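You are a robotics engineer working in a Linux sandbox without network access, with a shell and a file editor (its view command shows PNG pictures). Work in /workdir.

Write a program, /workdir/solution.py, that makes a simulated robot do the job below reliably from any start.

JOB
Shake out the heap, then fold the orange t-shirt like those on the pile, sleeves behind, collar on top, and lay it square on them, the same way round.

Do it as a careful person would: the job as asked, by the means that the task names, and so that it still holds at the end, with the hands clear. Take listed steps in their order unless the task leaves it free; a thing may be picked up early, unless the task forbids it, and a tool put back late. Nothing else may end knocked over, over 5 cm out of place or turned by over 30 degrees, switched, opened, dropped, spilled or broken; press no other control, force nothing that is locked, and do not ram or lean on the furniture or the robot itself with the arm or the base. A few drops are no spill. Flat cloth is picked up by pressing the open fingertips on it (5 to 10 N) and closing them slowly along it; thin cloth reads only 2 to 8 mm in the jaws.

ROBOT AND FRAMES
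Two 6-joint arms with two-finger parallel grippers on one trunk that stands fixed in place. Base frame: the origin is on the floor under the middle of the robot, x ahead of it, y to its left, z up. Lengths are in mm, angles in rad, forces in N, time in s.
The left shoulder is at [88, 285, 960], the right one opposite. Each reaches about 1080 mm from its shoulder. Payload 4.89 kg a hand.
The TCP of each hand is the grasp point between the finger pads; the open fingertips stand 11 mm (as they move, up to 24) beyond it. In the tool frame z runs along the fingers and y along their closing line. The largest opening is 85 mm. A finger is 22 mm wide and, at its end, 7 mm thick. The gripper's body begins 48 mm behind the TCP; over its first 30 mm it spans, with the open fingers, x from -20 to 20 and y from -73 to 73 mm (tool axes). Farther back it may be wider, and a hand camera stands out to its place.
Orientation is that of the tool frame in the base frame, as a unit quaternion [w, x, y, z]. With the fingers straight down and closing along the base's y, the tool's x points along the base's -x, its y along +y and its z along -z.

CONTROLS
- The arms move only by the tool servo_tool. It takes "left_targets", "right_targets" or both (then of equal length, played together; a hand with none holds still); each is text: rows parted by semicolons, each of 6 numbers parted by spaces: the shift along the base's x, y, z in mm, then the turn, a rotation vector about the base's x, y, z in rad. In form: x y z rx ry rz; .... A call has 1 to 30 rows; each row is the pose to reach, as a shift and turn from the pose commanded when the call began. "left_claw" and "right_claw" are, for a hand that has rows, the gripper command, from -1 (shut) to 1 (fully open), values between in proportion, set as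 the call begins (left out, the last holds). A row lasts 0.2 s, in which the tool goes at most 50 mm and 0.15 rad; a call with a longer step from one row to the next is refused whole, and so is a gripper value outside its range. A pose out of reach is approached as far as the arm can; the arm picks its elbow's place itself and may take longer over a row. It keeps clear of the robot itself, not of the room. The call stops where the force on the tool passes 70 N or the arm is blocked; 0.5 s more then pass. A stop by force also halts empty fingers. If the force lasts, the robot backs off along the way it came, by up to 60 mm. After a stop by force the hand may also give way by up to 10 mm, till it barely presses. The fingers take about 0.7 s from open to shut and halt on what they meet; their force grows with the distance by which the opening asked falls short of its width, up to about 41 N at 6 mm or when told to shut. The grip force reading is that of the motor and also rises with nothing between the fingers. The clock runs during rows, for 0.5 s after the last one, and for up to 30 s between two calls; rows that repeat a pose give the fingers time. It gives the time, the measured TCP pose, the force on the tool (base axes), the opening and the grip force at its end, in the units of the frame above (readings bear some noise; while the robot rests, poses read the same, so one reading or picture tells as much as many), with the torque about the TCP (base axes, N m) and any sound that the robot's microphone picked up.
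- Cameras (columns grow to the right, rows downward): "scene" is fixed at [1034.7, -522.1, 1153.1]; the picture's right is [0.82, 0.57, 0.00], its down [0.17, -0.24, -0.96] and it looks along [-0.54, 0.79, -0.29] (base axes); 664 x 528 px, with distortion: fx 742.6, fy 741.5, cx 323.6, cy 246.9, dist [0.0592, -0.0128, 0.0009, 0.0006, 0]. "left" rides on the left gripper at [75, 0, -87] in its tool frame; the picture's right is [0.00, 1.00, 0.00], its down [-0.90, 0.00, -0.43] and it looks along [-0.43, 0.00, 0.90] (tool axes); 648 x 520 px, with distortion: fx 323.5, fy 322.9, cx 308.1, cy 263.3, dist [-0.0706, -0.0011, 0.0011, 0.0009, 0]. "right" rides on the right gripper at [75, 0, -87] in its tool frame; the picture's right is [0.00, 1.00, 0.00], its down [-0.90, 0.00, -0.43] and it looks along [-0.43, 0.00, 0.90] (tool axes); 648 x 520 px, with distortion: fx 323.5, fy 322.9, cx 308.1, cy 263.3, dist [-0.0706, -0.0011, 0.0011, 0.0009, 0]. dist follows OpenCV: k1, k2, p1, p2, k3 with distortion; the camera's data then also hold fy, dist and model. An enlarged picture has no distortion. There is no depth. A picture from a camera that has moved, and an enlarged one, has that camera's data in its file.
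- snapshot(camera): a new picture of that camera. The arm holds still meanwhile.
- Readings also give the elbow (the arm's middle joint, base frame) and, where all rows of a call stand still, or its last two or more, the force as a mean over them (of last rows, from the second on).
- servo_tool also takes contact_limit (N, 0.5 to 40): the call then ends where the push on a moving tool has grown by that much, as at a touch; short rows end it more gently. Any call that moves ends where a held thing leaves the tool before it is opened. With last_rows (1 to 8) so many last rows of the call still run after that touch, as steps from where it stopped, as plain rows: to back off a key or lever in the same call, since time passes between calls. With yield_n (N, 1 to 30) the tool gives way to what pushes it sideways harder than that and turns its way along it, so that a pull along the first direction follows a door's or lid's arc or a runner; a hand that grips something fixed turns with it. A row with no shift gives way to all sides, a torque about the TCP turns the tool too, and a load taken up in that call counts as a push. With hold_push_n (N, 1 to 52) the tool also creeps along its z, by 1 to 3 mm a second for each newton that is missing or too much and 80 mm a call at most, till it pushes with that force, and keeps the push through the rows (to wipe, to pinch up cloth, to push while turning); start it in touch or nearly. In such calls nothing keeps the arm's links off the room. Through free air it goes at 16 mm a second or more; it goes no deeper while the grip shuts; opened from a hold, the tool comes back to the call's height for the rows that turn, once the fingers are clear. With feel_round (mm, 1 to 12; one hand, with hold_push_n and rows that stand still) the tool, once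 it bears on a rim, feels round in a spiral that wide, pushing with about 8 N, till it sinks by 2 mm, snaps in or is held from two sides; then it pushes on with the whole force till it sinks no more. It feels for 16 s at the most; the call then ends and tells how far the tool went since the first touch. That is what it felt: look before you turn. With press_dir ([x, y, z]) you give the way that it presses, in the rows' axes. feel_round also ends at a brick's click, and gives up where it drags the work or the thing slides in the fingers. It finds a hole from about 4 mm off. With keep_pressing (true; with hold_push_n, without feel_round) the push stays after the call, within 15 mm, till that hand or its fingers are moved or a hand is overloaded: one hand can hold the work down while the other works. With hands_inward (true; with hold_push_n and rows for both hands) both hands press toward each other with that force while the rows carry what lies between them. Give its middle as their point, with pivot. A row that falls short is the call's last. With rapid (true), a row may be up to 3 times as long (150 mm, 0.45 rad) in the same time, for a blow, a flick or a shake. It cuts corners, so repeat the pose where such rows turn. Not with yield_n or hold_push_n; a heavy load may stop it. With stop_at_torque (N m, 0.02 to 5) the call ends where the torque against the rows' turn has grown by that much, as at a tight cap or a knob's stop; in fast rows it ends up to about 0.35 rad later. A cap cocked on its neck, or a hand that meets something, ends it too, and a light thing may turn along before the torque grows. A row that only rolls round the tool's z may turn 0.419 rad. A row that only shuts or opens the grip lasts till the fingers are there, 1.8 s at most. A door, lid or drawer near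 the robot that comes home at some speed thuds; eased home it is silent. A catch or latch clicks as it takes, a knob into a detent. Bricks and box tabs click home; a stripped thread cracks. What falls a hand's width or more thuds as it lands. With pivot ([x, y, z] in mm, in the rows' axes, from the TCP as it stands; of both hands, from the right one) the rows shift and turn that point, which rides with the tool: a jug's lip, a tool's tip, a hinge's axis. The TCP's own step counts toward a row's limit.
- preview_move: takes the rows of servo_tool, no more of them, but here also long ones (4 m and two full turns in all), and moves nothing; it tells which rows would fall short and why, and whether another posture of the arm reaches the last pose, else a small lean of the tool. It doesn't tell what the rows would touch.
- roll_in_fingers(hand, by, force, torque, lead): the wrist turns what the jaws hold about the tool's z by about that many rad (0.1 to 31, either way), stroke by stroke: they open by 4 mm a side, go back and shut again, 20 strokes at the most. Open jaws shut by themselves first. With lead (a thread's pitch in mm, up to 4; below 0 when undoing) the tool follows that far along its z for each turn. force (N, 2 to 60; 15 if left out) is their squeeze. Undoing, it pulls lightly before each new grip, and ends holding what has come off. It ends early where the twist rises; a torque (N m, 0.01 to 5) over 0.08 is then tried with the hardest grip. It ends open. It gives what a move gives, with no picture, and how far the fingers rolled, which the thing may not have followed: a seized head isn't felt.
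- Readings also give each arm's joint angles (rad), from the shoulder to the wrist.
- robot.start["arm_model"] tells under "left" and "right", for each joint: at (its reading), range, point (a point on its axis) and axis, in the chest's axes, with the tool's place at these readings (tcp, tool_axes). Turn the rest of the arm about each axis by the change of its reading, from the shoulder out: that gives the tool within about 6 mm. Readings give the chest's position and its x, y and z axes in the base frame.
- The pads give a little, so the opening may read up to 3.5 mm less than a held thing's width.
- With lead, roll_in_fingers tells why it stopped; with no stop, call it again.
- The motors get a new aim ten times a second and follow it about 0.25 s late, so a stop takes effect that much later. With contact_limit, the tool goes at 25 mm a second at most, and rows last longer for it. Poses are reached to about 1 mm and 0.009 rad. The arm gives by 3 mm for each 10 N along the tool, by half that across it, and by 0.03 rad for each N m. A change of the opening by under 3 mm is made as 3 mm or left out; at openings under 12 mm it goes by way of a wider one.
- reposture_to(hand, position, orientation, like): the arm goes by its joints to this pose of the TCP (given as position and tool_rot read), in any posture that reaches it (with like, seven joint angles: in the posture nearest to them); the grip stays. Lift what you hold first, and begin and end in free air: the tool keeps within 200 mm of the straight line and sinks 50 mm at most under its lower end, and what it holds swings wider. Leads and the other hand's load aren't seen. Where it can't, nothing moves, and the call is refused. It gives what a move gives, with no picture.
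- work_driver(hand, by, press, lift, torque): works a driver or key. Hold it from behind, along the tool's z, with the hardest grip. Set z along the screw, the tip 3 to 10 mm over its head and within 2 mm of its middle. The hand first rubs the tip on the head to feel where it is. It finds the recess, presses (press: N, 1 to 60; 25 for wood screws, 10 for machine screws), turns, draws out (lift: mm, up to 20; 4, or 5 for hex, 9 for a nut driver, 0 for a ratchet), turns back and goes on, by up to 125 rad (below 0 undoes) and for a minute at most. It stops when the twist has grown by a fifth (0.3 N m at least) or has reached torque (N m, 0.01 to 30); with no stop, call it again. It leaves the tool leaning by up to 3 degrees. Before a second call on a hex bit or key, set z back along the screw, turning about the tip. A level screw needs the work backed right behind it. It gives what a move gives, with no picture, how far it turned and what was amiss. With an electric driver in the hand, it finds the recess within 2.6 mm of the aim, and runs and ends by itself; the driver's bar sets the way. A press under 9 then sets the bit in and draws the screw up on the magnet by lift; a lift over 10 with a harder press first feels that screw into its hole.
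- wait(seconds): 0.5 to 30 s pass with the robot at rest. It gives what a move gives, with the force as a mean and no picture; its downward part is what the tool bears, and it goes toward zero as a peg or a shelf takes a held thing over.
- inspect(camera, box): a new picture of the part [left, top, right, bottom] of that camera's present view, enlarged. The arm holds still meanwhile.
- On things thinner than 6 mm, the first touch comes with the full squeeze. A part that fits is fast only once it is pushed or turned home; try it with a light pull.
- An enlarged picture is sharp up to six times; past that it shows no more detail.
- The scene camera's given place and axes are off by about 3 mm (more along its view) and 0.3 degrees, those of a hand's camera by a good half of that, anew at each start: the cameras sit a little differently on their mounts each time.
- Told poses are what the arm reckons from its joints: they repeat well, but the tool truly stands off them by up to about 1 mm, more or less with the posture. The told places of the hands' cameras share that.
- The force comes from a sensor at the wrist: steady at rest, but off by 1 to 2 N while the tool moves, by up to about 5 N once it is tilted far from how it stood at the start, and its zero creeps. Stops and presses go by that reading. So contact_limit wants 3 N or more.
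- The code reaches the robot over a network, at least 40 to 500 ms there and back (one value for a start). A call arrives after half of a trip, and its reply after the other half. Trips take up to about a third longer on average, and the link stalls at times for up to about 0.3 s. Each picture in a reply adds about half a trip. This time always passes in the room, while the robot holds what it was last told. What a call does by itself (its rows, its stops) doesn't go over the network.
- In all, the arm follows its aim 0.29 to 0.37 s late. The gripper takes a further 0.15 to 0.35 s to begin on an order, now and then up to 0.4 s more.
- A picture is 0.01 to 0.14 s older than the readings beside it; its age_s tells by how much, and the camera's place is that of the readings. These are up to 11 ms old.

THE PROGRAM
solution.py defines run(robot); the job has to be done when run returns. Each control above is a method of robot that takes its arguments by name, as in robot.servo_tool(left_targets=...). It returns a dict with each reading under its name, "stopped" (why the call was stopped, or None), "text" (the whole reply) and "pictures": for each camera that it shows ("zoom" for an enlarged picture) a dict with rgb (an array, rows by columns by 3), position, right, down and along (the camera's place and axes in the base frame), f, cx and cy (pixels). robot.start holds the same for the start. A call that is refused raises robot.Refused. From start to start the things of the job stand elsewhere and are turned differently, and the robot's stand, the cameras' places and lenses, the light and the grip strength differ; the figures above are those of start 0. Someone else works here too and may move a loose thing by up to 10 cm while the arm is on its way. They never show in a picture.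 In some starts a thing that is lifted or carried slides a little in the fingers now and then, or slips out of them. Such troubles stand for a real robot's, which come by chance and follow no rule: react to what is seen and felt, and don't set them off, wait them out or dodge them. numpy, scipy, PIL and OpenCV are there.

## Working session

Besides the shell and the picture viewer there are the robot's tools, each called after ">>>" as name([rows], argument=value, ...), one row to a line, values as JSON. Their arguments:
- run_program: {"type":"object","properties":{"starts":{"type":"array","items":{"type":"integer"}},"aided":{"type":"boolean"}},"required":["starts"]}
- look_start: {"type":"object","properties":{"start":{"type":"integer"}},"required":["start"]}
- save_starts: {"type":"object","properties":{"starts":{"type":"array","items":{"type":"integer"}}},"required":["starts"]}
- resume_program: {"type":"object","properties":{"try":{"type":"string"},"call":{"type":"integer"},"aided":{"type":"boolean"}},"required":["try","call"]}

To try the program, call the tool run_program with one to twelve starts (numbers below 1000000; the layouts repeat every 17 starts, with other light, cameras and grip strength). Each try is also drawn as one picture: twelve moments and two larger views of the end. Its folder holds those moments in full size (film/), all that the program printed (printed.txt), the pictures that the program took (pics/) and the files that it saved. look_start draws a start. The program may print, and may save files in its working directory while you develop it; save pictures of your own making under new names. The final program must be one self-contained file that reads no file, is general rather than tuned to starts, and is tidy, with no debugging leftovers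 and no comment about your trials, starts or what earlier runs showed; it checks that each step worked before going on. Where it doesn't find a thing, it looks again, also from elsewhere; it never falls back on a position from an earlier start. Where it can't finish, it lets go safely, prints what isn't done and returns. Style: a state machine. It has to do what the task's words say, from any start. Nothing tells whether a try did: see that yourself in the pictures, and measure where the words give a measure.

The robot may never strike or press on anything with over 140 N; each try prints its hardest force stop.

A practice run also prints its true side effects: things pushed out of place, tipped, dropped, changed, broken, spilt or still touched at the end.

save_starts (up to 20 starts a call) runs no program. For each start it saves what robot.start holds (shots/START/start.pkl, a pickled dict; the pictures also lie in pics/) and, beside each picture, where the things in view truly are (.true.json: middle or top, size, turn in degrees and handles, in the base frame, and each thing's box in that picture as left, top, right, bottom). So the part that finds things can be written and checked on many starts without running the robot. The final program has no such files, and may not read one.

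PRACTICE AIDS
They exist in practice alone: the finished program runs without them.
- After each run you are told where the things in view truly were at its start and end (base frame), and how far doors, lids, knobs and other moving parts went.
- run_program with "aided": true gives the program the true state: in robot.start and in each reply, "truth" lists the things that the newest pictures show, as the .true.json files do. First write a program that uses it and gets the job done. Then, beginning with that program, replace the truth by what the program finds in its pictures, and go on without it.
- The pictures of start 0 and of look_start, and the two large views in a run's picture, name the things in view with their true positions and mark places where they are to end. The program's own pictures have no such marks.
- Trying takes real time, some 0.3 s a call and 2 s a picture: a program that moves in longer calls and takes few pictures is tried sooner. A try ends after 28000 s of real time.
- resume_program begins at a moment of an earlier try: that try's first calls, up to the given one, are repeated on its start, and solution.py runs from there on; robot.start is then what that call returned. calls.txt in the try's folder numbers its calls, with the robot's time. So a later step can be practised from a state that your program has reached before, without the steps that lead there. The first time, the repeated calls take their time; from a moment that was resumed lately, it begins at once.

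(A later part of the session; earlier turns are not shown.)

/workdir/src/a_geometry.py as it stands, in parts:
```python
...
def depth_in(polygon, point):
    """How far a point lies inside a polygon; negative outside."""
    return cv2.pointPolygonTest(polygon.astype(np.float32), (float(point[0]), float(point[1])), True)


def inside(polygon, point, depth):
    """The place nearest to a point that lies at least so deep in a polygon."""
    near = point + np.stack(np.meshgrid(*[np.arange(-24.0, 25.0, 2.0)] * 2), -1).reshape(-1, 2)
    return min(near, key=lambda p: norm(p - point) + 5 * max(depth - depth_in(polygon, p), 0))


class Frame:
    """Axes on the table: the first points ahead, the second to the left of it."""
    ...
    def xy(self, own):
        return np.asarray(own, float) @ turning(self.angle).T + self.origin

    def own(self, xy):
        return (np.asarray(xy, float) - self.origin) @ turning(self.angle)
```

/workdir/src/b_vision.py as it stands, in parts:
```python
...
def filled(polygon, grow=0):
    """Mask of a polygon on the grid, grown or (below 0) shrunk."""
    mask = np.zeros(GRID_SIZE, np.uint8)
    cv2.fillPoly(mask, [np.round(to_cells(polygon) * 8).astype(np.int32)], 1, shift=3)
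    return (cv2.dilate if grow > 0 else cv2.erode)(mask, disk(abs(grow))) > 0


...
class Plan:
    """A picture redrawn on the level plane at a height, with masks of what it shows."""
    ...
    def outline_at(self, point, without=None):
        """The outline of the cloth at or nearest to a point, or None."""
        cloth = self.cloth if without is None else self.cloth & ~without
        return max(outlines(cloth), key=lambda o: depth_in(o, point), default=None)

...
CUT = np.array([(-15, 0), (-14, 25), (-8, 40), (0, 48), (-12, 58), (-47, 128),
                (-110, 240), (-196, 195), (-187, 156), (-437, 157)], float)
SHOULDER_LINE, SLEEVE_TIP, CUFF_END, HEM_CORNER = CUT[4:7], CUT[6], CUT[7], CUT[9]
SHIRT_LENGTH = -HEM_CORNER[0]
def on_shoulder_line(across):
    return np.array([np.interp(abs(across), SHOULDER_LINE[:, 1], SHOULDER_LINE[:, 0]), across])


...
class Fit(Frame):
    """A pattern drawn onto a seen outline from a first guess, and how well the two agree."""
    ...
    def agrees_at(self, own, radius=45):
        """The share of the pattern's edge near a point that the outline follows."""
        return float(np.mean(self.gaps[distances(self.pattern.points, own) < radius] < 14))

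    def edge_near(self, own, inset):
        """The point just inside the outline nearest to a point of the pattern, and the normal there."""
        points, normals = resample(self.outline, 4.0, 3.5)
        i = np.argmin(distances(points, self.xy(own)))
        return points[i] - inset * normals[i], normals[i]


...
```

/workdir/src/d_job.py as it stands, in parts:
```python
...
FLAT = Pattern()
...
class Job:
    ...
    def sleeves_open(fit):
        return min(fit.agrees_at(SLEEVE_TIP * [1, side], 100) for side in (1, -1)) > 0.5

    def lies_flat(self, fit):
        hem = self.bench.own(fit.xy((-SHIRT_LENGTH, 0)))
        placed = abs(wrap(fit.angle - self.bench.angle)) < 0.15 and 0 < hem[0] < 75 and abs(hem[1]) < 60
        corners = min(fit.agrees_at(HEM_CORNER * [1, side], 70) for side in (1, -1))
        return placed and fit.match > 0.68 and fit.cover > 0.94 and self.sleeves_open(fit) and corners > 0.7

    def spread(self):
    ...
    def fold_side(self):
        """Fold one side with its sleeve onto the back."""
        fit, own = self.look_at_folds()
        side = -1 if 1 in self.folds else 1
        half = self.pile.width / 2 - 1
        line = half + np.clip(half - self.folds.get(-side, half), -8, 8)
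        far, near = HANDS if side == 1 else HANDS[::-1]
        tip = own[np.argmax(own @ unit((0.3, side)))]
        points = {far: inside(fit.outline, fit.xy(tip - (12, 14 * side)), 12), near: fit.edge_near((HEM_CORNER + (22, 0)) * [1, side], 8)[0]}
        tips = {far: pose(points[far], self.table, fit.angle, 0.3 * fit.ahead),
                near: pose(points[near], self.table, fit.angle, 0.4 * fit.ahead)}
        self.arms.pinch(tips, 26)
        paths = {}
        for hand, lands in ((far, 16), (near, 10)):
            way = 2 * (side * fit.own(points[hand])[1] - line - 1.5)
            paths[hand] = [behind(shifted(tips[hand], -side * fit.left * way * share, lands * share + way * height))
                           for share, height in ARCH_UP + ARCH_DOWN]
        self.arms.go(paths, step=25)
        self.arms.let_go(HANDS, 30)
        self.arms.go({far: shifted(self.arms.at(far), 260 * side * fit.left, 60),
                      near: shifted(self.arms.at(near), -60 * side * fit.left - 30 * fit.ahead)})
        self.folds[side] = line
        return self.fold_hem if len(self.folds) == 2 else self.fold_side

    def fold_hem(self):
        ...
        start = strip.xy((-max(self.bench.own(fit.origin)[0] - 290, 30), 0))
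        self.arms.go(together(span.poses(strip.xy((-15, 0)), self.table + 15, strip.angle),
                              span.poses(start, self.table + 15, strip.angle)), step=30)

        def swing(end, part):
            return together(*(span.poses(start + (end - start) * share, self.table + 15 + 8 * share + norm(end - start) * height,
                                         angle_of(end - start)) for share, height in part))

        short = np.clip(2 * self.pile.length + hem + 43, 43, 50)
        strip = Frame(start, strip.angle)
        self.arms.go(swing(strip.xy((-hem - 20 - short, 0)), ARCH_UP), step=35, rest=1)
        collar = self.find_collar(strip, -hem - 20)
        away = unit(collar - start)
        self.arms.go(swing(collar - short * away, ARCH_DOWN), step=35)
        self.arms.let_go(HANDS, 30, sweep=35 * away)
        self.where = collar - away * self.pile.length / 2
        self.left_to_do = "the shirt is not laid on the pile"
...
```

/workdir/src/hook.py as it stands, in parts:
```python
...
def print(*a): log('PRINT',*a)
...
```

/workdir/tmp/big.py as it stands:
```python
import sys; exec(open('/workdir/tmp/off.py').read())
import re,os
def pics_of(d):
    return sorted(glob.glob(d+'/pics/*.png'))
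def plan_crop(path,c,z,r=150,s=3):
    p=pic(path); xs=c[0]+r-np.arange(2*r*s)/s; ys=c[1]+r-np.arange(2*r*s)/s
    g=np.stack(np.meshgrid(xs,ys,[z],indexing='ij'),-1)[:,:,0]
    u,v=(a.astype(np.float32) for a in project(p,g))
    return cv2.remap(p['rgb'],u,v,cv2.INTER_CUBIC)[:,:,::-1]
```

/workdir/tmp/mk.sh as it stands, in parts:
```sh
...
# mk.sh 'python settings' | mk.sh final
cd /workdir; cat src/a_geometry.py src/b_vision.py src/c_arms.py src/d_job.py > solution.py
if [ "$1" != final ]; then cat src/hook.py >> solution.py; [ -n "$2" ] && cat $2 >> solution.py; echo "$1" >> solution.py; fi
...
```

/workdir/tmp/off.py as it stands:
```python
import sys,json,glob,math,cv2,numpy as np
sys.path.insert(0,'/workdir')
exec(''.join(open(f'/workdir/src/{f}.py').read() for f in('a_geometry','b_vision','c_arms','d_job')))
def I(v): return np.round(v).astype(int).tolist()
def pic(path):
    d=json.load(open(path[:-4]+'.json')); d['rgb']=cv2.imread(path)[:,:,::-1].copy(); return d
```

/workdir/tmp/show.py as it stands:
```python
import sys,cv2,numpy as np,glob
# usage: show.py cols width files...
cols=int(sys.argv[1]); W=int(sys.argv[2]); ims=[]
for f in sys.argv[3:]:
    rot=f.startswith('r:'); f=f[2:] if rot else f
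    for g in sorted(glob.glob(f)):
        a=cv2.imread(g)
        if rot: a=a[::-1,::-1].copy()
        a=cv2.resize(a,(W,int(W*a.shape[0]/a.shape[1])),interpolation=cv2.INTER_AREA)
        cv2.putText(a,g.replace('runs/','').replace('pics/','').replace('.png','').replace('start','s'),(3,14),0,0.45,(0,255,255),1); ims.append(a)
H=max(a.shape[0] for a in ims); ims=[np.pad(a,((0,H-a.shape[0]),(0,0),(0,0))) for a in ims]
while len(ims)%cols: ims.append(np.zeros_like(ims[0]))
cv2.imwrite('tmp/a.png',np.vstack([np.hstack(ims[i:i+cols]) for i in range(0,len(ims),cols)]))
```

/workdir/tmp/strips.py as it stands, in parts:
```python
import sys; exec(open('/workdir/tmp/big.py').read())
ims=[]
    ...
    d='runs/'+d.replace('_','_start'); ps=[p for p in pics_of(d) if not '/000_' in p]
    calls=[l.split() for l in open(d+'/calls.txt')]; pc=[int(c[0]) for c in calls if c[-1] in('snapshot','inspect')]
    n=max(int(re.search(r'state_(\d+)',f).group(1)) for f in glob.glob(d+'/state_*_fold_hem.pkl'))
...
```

View /workdir/tmp/a.png

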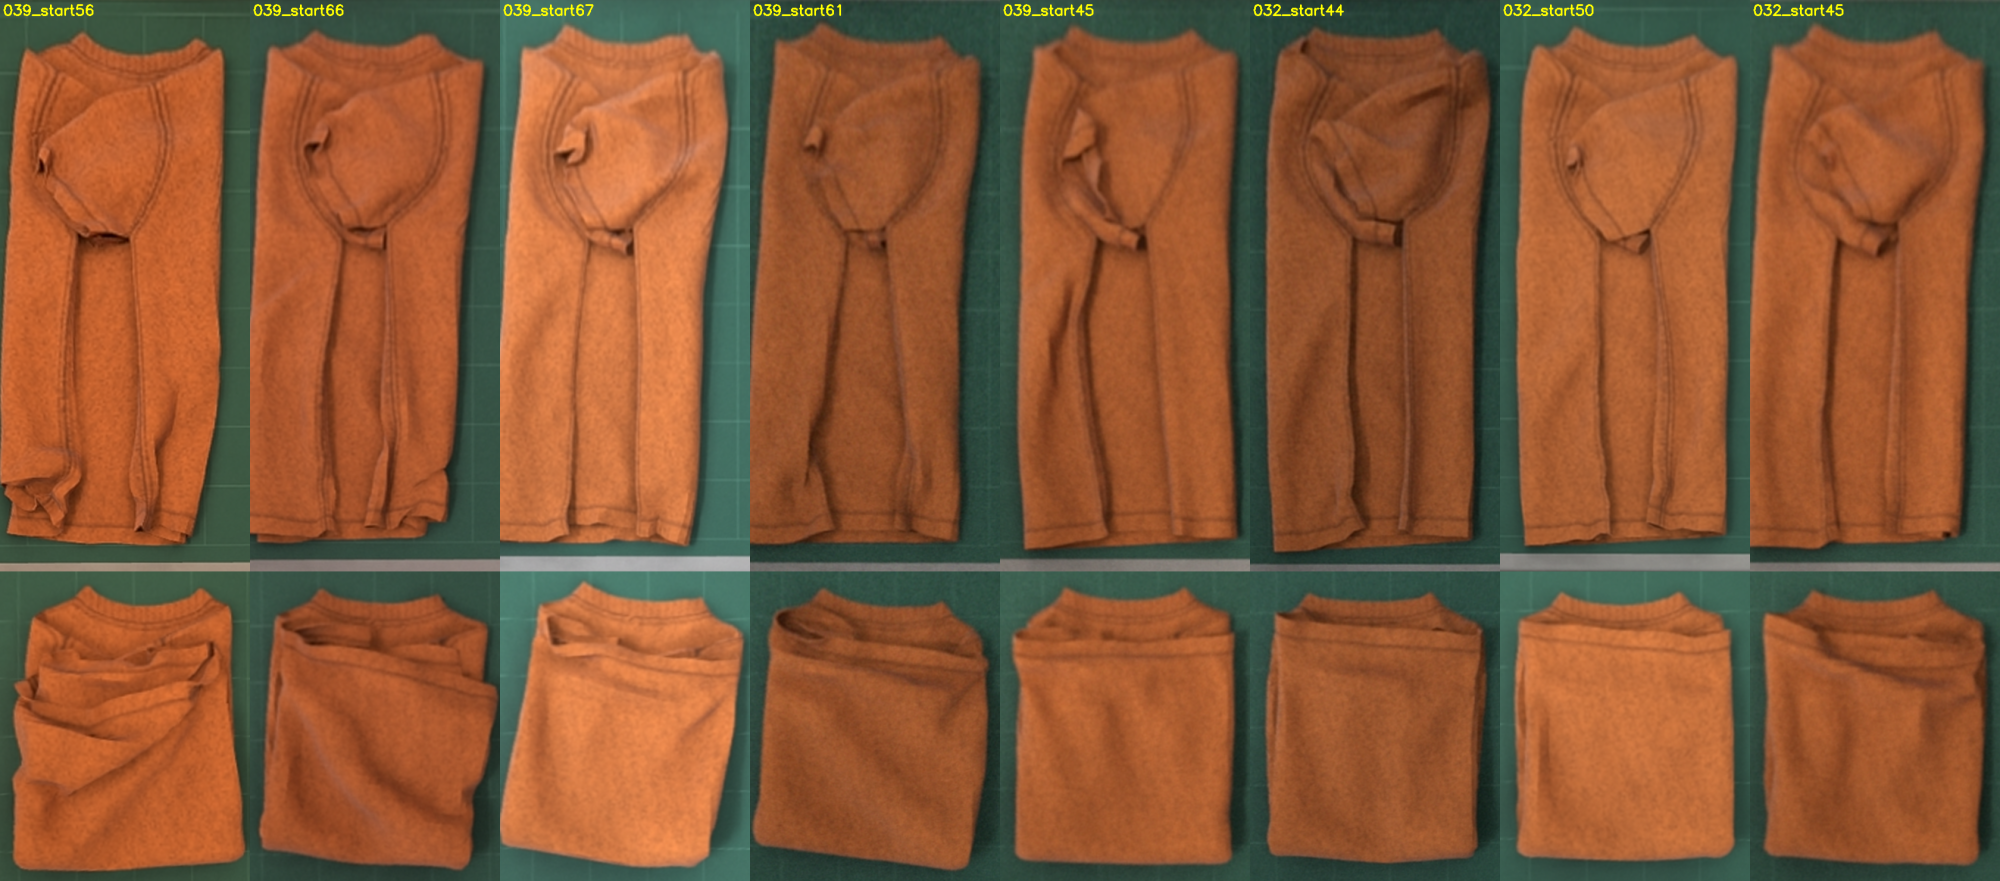

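```bash
cd /workdir; for s in 56 66; do awk '/== fold_side/{c=1} /== fold_hem/{exit} c==1' runs/039_start$s/log.txt | grep -e 'w[0-4]\.[0-9]' | cut -c1-150; echo; done; python3 tmp/show.py 6 330 'runs/039_start56/v*fold_side.png' 'runs/039_start66/v*fold_side.png' 'runs/039_start45/v*judge.png'; sed -n '/== draw_out/,$p' runs/039_start41/log.txt | cut -c1-150
```

```text
105 r1030 t292  L[918, 230, 758] y-0.05 l0.30 F[0, -1, 9] w2.2 R[634, 173, 757] y-0.06 l0.40 F[-1, -2, 7] w2.5
106 r1052 t296  L[904, -29, 763] y-0.05 l0.30 F[0, 0, 0] w2.2 R[629, 56, 759] y-0.04 l0.40 F[0, 0, 3] w2.5
113 r1094 t315  L[617, -113, 758] y-0.05 l0.40 F[0, 0, 8] w2.5 R[896, -222, 757] y-0.05 l0.31 F[0, 1, 7] w2.2
114 r1118 t320  L[624, -6, 761] y-0.06 l0.40 F[0, -2, 7] w2.5 R[912, 72, 765] y-0.06 l0.33 F[0, -1, 2] w2.2

73 r754 t212  L[922, 217, 758] y-0.04 l0.30 F[-1, -1, 7] w2.4 R[632, 160, 757] y-0.03 l0.40 F[-1, -1, 7] w2.4
74 r775 t217  L[912, -46, 764] y-0.04 l0.30 F[0, 0, 1] w2.4 R[627, 33, 760] y-0.03 l0.40 F[-1, 1, 3] w2.4
81 r816 t235  L[616, -122, 758] y-0.09 l0.40 F[0, 0, 8] w0.0 R[905, -236, 757] y-0.08 l0.30 F[-1, 1, 6] w1.6
87 r852 t251  L[617, -125, 758] y-0.09 l0.40 F[0, 0, 8] w0.0 R[909, -242, 757] y-0.08 l0.30 F[0, 2, 7] w1.9
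93 r897 t268  L[613, -129, 758] y-0.08 l0.40 F[0, 0, 7] w0.0 R[905, -238, 757] y-0.09 l0.30 F[-1, 2, 8] w2.4
99 r960 t290  L[610, -134, 758] y-0.08 l0.40 F[-1, 0, 8] w2.4 R[907, -242, 757] y-0.07 l0.30 F[0, 2, 8] w3.2
100 r1001 t294  L[620, -33, 760] y-0.08 l0.40 F[0, -2, 7] w2.4 R[927, 26, 763] y-0.08 l0.30 F[0, 0, 0] w3.2

== draw_out (after call 25) table 729.6 top 770.9 
26 r206 t59  R[695, -121, 1199] y-0.00 l0.13 F[0, 0, 1] w85.1
28 r235 t64  R[814, -188, 760] y1.56 l0.00 F[0, -1, 1] w40.3
29 r243 t66  R[814, -188, 754] y1.55 l0.00 F[0, 0, 3] w40.7
30 r254 t68  R[814, -189, 756] y1.56 l0.00 F[-2, 0, 8] w4.4
31 r269 t70  L[794, 212, 1079] y-0.40 l0.01 F[0, -1, 0] w3.7 R[794, -213, 1077] y1.46 l0.00 F[0, 1, 0] w4.4
32 r280 t73  L[795, 248, 1080] y-0.40 l0.00 F[0, -2, 0] w4.1 R[794, -248, 1079] y1.46 l0.00 F[0, 2, 0] w4.4
33 r294 t75 (left hand): the force on the tool changed by as much as was as L[794, 267, 1080] y-0.39 l0.00 F[1, 0, 0] w0.4 R[794, -267, 1079] y1.46 l0
PRINT draw_out: the shirt slipped out of the fingers
== recover (after call 33) table 729.6 top 770.9 
stop at recover
```

View /workdir/tmp/a.png

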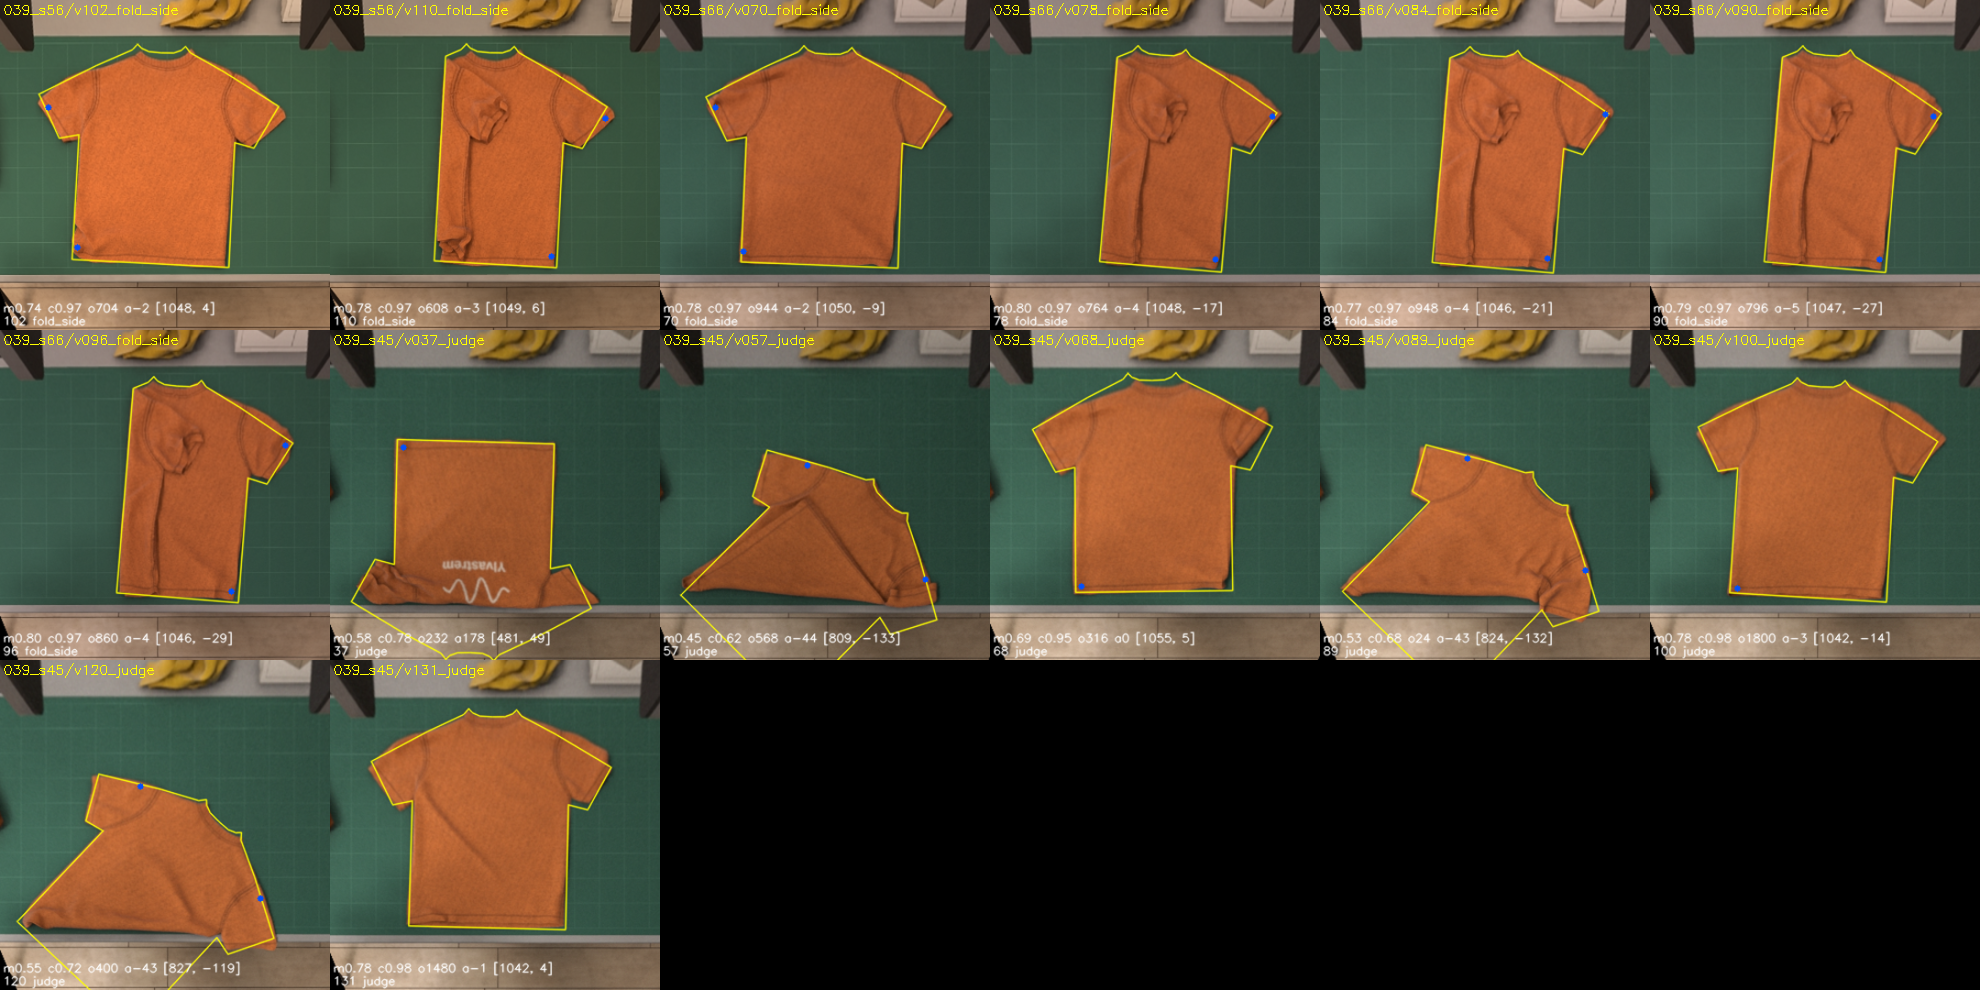

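```bash
cd /workdir; python3 - <<'E'
def rep(a,b):
    global s
    assert a in s, a
    s=s.replace(a,b)
s=open('src/b_vision.py').read()
rep('''    def edge_near(self''','''    def hem_corner(self, side):
        """Where the seen hem and side seam would meet, in the pattern's axes, or None."""
        along, across = (self.own(self.outline) * [1, side] - HEM_CORNER).T
        hem = along[(np.abs(along) < 30) & (np.abs(across + 55) < 25)]
        seam = across[(np.abs(across) < 30) & (np.abs(along - 55) < 25)]
        return (HEM_CORNER + (np.median(hem), np.median(seam))) * [1, side] if len(hem) and len(seam) else None

    def sleeve_share(self, side):
        """The cloth seen beyond a side seam, as a share of a whole sleeve."""
        beyond = filled(self.xy(np.array([(0, 170), (0, 300), (-260, 300), (-260, 170)]) * [1, side]))
        return np.sum(beyond & filled(self.outline)) / max(np.sum(beyond & filled(self.polygon)), 1)

    def edge_near(self''')
open('src/b_vision.py','w').write(s)
E
cat > tmp/flat.py <<'E'
exec(open('/workdir/tmp/big.py').read())
rows=[]
for d in sorted(glob.glob('runs/03[269]_start*')):
    log=open(d+'/log.txt').read(); ps=[p for p in pics_of(d) if not '/000_' in p]
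    calls=[l.split() for l in open(d+'/calls.txt')]; pc=[int(c[0]) for c in calls if c[-1] in('snapshot','inspect')]
    for m in re.finditer(r'== judge \(after call (\d+)\).*\n.*\n   fit m(\S+) c(\S+) o(\d+) a(\S+) \[(\d+), (-?\d+)\]\n== (\w+)',log):
        if float(m[3])<0.9 or abs(int(m[5]))>20: continue
        k=[i for i,c in enumerate(pc) if c>int(m[1])][0]; p=pic(ps[k]); plan=Plan(p,734)
        o=plan.outline_at((850,0)); fit=Fit(FLAT,o,Frame((int(m[6]),int(m[7])),math.radians(int(m[5]))))
        cs=[fit.hem_corner(s) for s in(1,-1)]
        g=[round(-depth_in(o,fit.xy(c))) if c is not None else 99 for c in cs]; sh=[round(fit.sleeve_share(s),2) for s in (1,-1)]
        sl=[round(fit.agrees_at(on_shoulder_line(70*s),70),2) for s in (1,-1)]
        a=plan_crop(ps[k],fit.xy((-220,0)),734,270,1).copy(); a=cv2.resize(a,(250,250),interpolation=cv2.INTER_AREA)
        cv2.putText(a,f'{d[6:8]}_{d[-2:]} {m[8][:6]} m{m[2]}',(2,12),0,0.45,(0,255,255),1)
        cv2.putText(a,f'c{g} s{sh[0]:.2f} {sh[1]:.2f}',(2,245),0,0.45,(255,255,255),1); rows.append(a)
while len(rows)%8: rows.append(rows[0]*0)
cv2.imwrite('tmp/a.png',np.vstack([np.hstack(rows[i:i+8]) for i in range(0,len(rows),8)]))
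E
python3 tmp/flat.py
```

```text
(no output)
```

View /workdir/tmp/a.png

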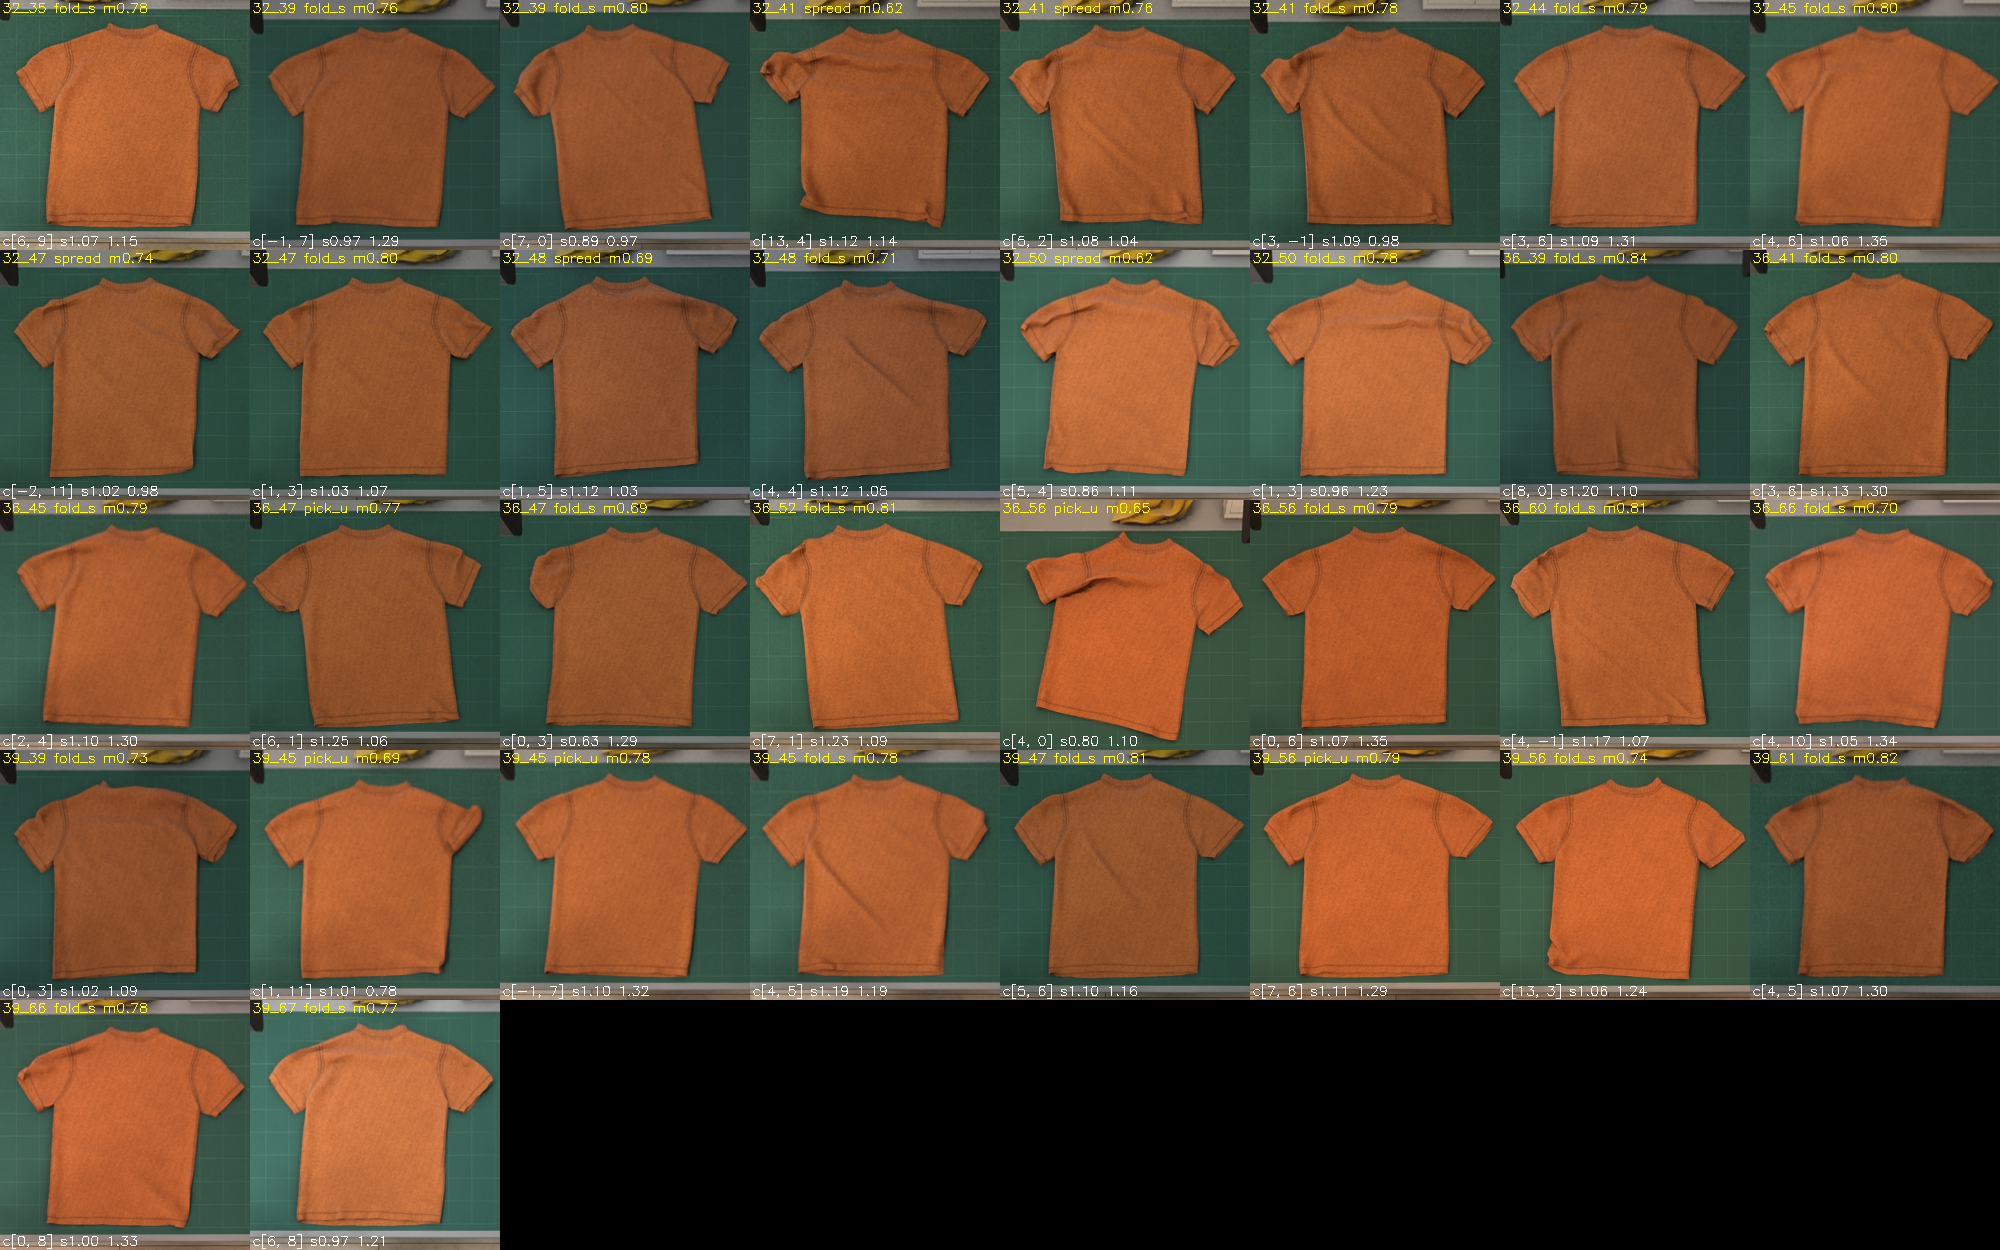

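```bash
cd /workdir; python3 - <<'E'
def rep(a,b):
    global s
    assert a in s, a
    s=s.replace(a,b)
s=open('src/d_job.py').read()
rep("return min(fit.agrees_at(SLEEVE_TIP * [1, side], 100) for side in (1, -1)) > 0.5","return min(fit.sleeve_share(side) for side in (1, -1)) > 0.85")
rep("""        corners = min(fit.agrees_at(HEM_CORNER * [1, side], 70) for side in (1, -1))
        return placed and fit.match > 0.68 and fit.cover > 0.94 and self.sleeves_open(fit) and corners > 0.7
""","""        sharp = all(fit.agrees_at(HEM_CORNER * [1, side], 70) > 0.7
                    and depth_in(fit.outline, fit.xy(fit.hem_corner(side))) > -9.5 for side in (1, -1))
        return placed and sharp and fit.match > 0.68 and fit.cover > 0.94 and self.sleeves_open(fit)
""")
rep("""        points = {far: inside(fit.outline, fit.xy(tip - (12, 14 * side)), 12), near: fit.edge_near((HEM_CORNER + (22, 0)) * [1, side], 8)[0]}
""","""        points = {far: inside(fit.outline, fit.xy(tip - (12, 14 * side)), 12),
                  near: inside(fit.outline, fit.xy(fit.hem_corner(side) + (25, -8 * side)), 8)}
""")
rep("np.clip(2 * self.pile.length + hem + 43, 43, 50)","np.clip(2 * self.pile.length + hem + 38, 38, 44)")
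open('src/d_job.py','w').write(s)
s=open('src/b_vision.py').read()
rep("in the pattern's axes, or None.","in the pattern's axes.")
rep("        return (HEM_CORNER + (np.median(hem), np.median(seam))) * [1, side] if len(hem) and len(seam) else None\n","        return (HEM_CORNER + [np.median(edge) if len(edge) else 0 for edge in (hem, seam)]) * [1, side]\n")
rep("SHOULDER_LINE, SLEEVE_TIP, CUFF_END, HEM_CORNER = CUT[4:7], CUT[6], CUT[7], CUT[9]","SHOULDER_LINE, HEM_CORNER = CUT[4:7], CUT[9]")
open('src/b_vision.py','w').write(s)
E
grep -n "SLEEVE_TIP\|CUFF_END" src/*.py; python3 tmp/show.py 3 660 shots/3/pics/000_{scene,left,right}.png shots/6/pics/000_{scene,left,right}.png; python3 - <<'E'
import json,pickle,numpy as np
for k in (3,6):
    s=pickle.load(open(f'/workdir/shots/{k}/start.pkl','rb'))
    print({a:s[a] for a in s if a.endswith('position') or 'joint' in a}, s['pictures']['scene']['position'])
    seen=set()
    for c in('scene','left','right'):
        d=json.load(open(f'/workdir/shots/{k}/pics/000_{c}.true.json'))
        for t in (d if isinstance(d,list) else d.get('things',d)):
            key=(t['name'],tuple(t['centre']))
            if key not in seen: seen.add(key); print('  ',t['name'],t['centre'],t.get('size',''),t.get('yaw',''),t.get('corners',''))
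E
```

```text
{'left_position': [531.2, 581.2, 1071.9], 'left_joint angles': [-0.602, -0.014, 0.0, 1.768, 1.754, 1.571, -0.602], 'right_position': [560.8, -17.5, 1040.3], 'right_joint angles': [0.468, 0.346, 0.0, 1.426, 1.772, 1.571, 0.468], 'chest position': [0.2, 0.0, 959.9]} [1392.4  -43.7 1152.5]
   orange t-shirt [828.0, 271.0, 762.0]   [[720.0, 215.0, 733.0], [764.0, 178.0, 734.0], [952.0, 302.0, 738.0], [886.0, 363.0, 732.0]]
   folded orange t-shirt [552.0, 276.0, 761.0] [189.0, 229.0, 21.0] 0.0 
   folded orange t-shirt [561.0, 286.0, 740.0] [189.0, 229.0, 21.0] -2.0 
{'left_position': [431.0, 412.8, 1081.6], 'left_joint angles': [-0.351, -0.347, 0.0, 2.011, 1.665, 1.571, -0.351], 'right_position': [559.9, -25.5, 1014.6], 'right_joint angles': [0.456, 0.347, 0.0, 1.491, 1.838, 1.571, 0.456], 'chest position': [0.0, -0.0, 960.0]} [1374.4  -21.5 1058.8]
   orange t-shirt [834.0, 276.0, 762.0]   [[744.0, 194.0, 733.0], [796.0, 170.0, 734.0], [946.0, 337.0, 738.0], [867.0, 380.0, 732.0]]
   folded orange t-shirt [527.0, 359.0, 761.0] [189.0, 229.0, 21.0] 10.0 
   folded orange t-shirt [527.0, 373.0, 740.0] [189.0, 229.0, 21.0] 7.0 
```

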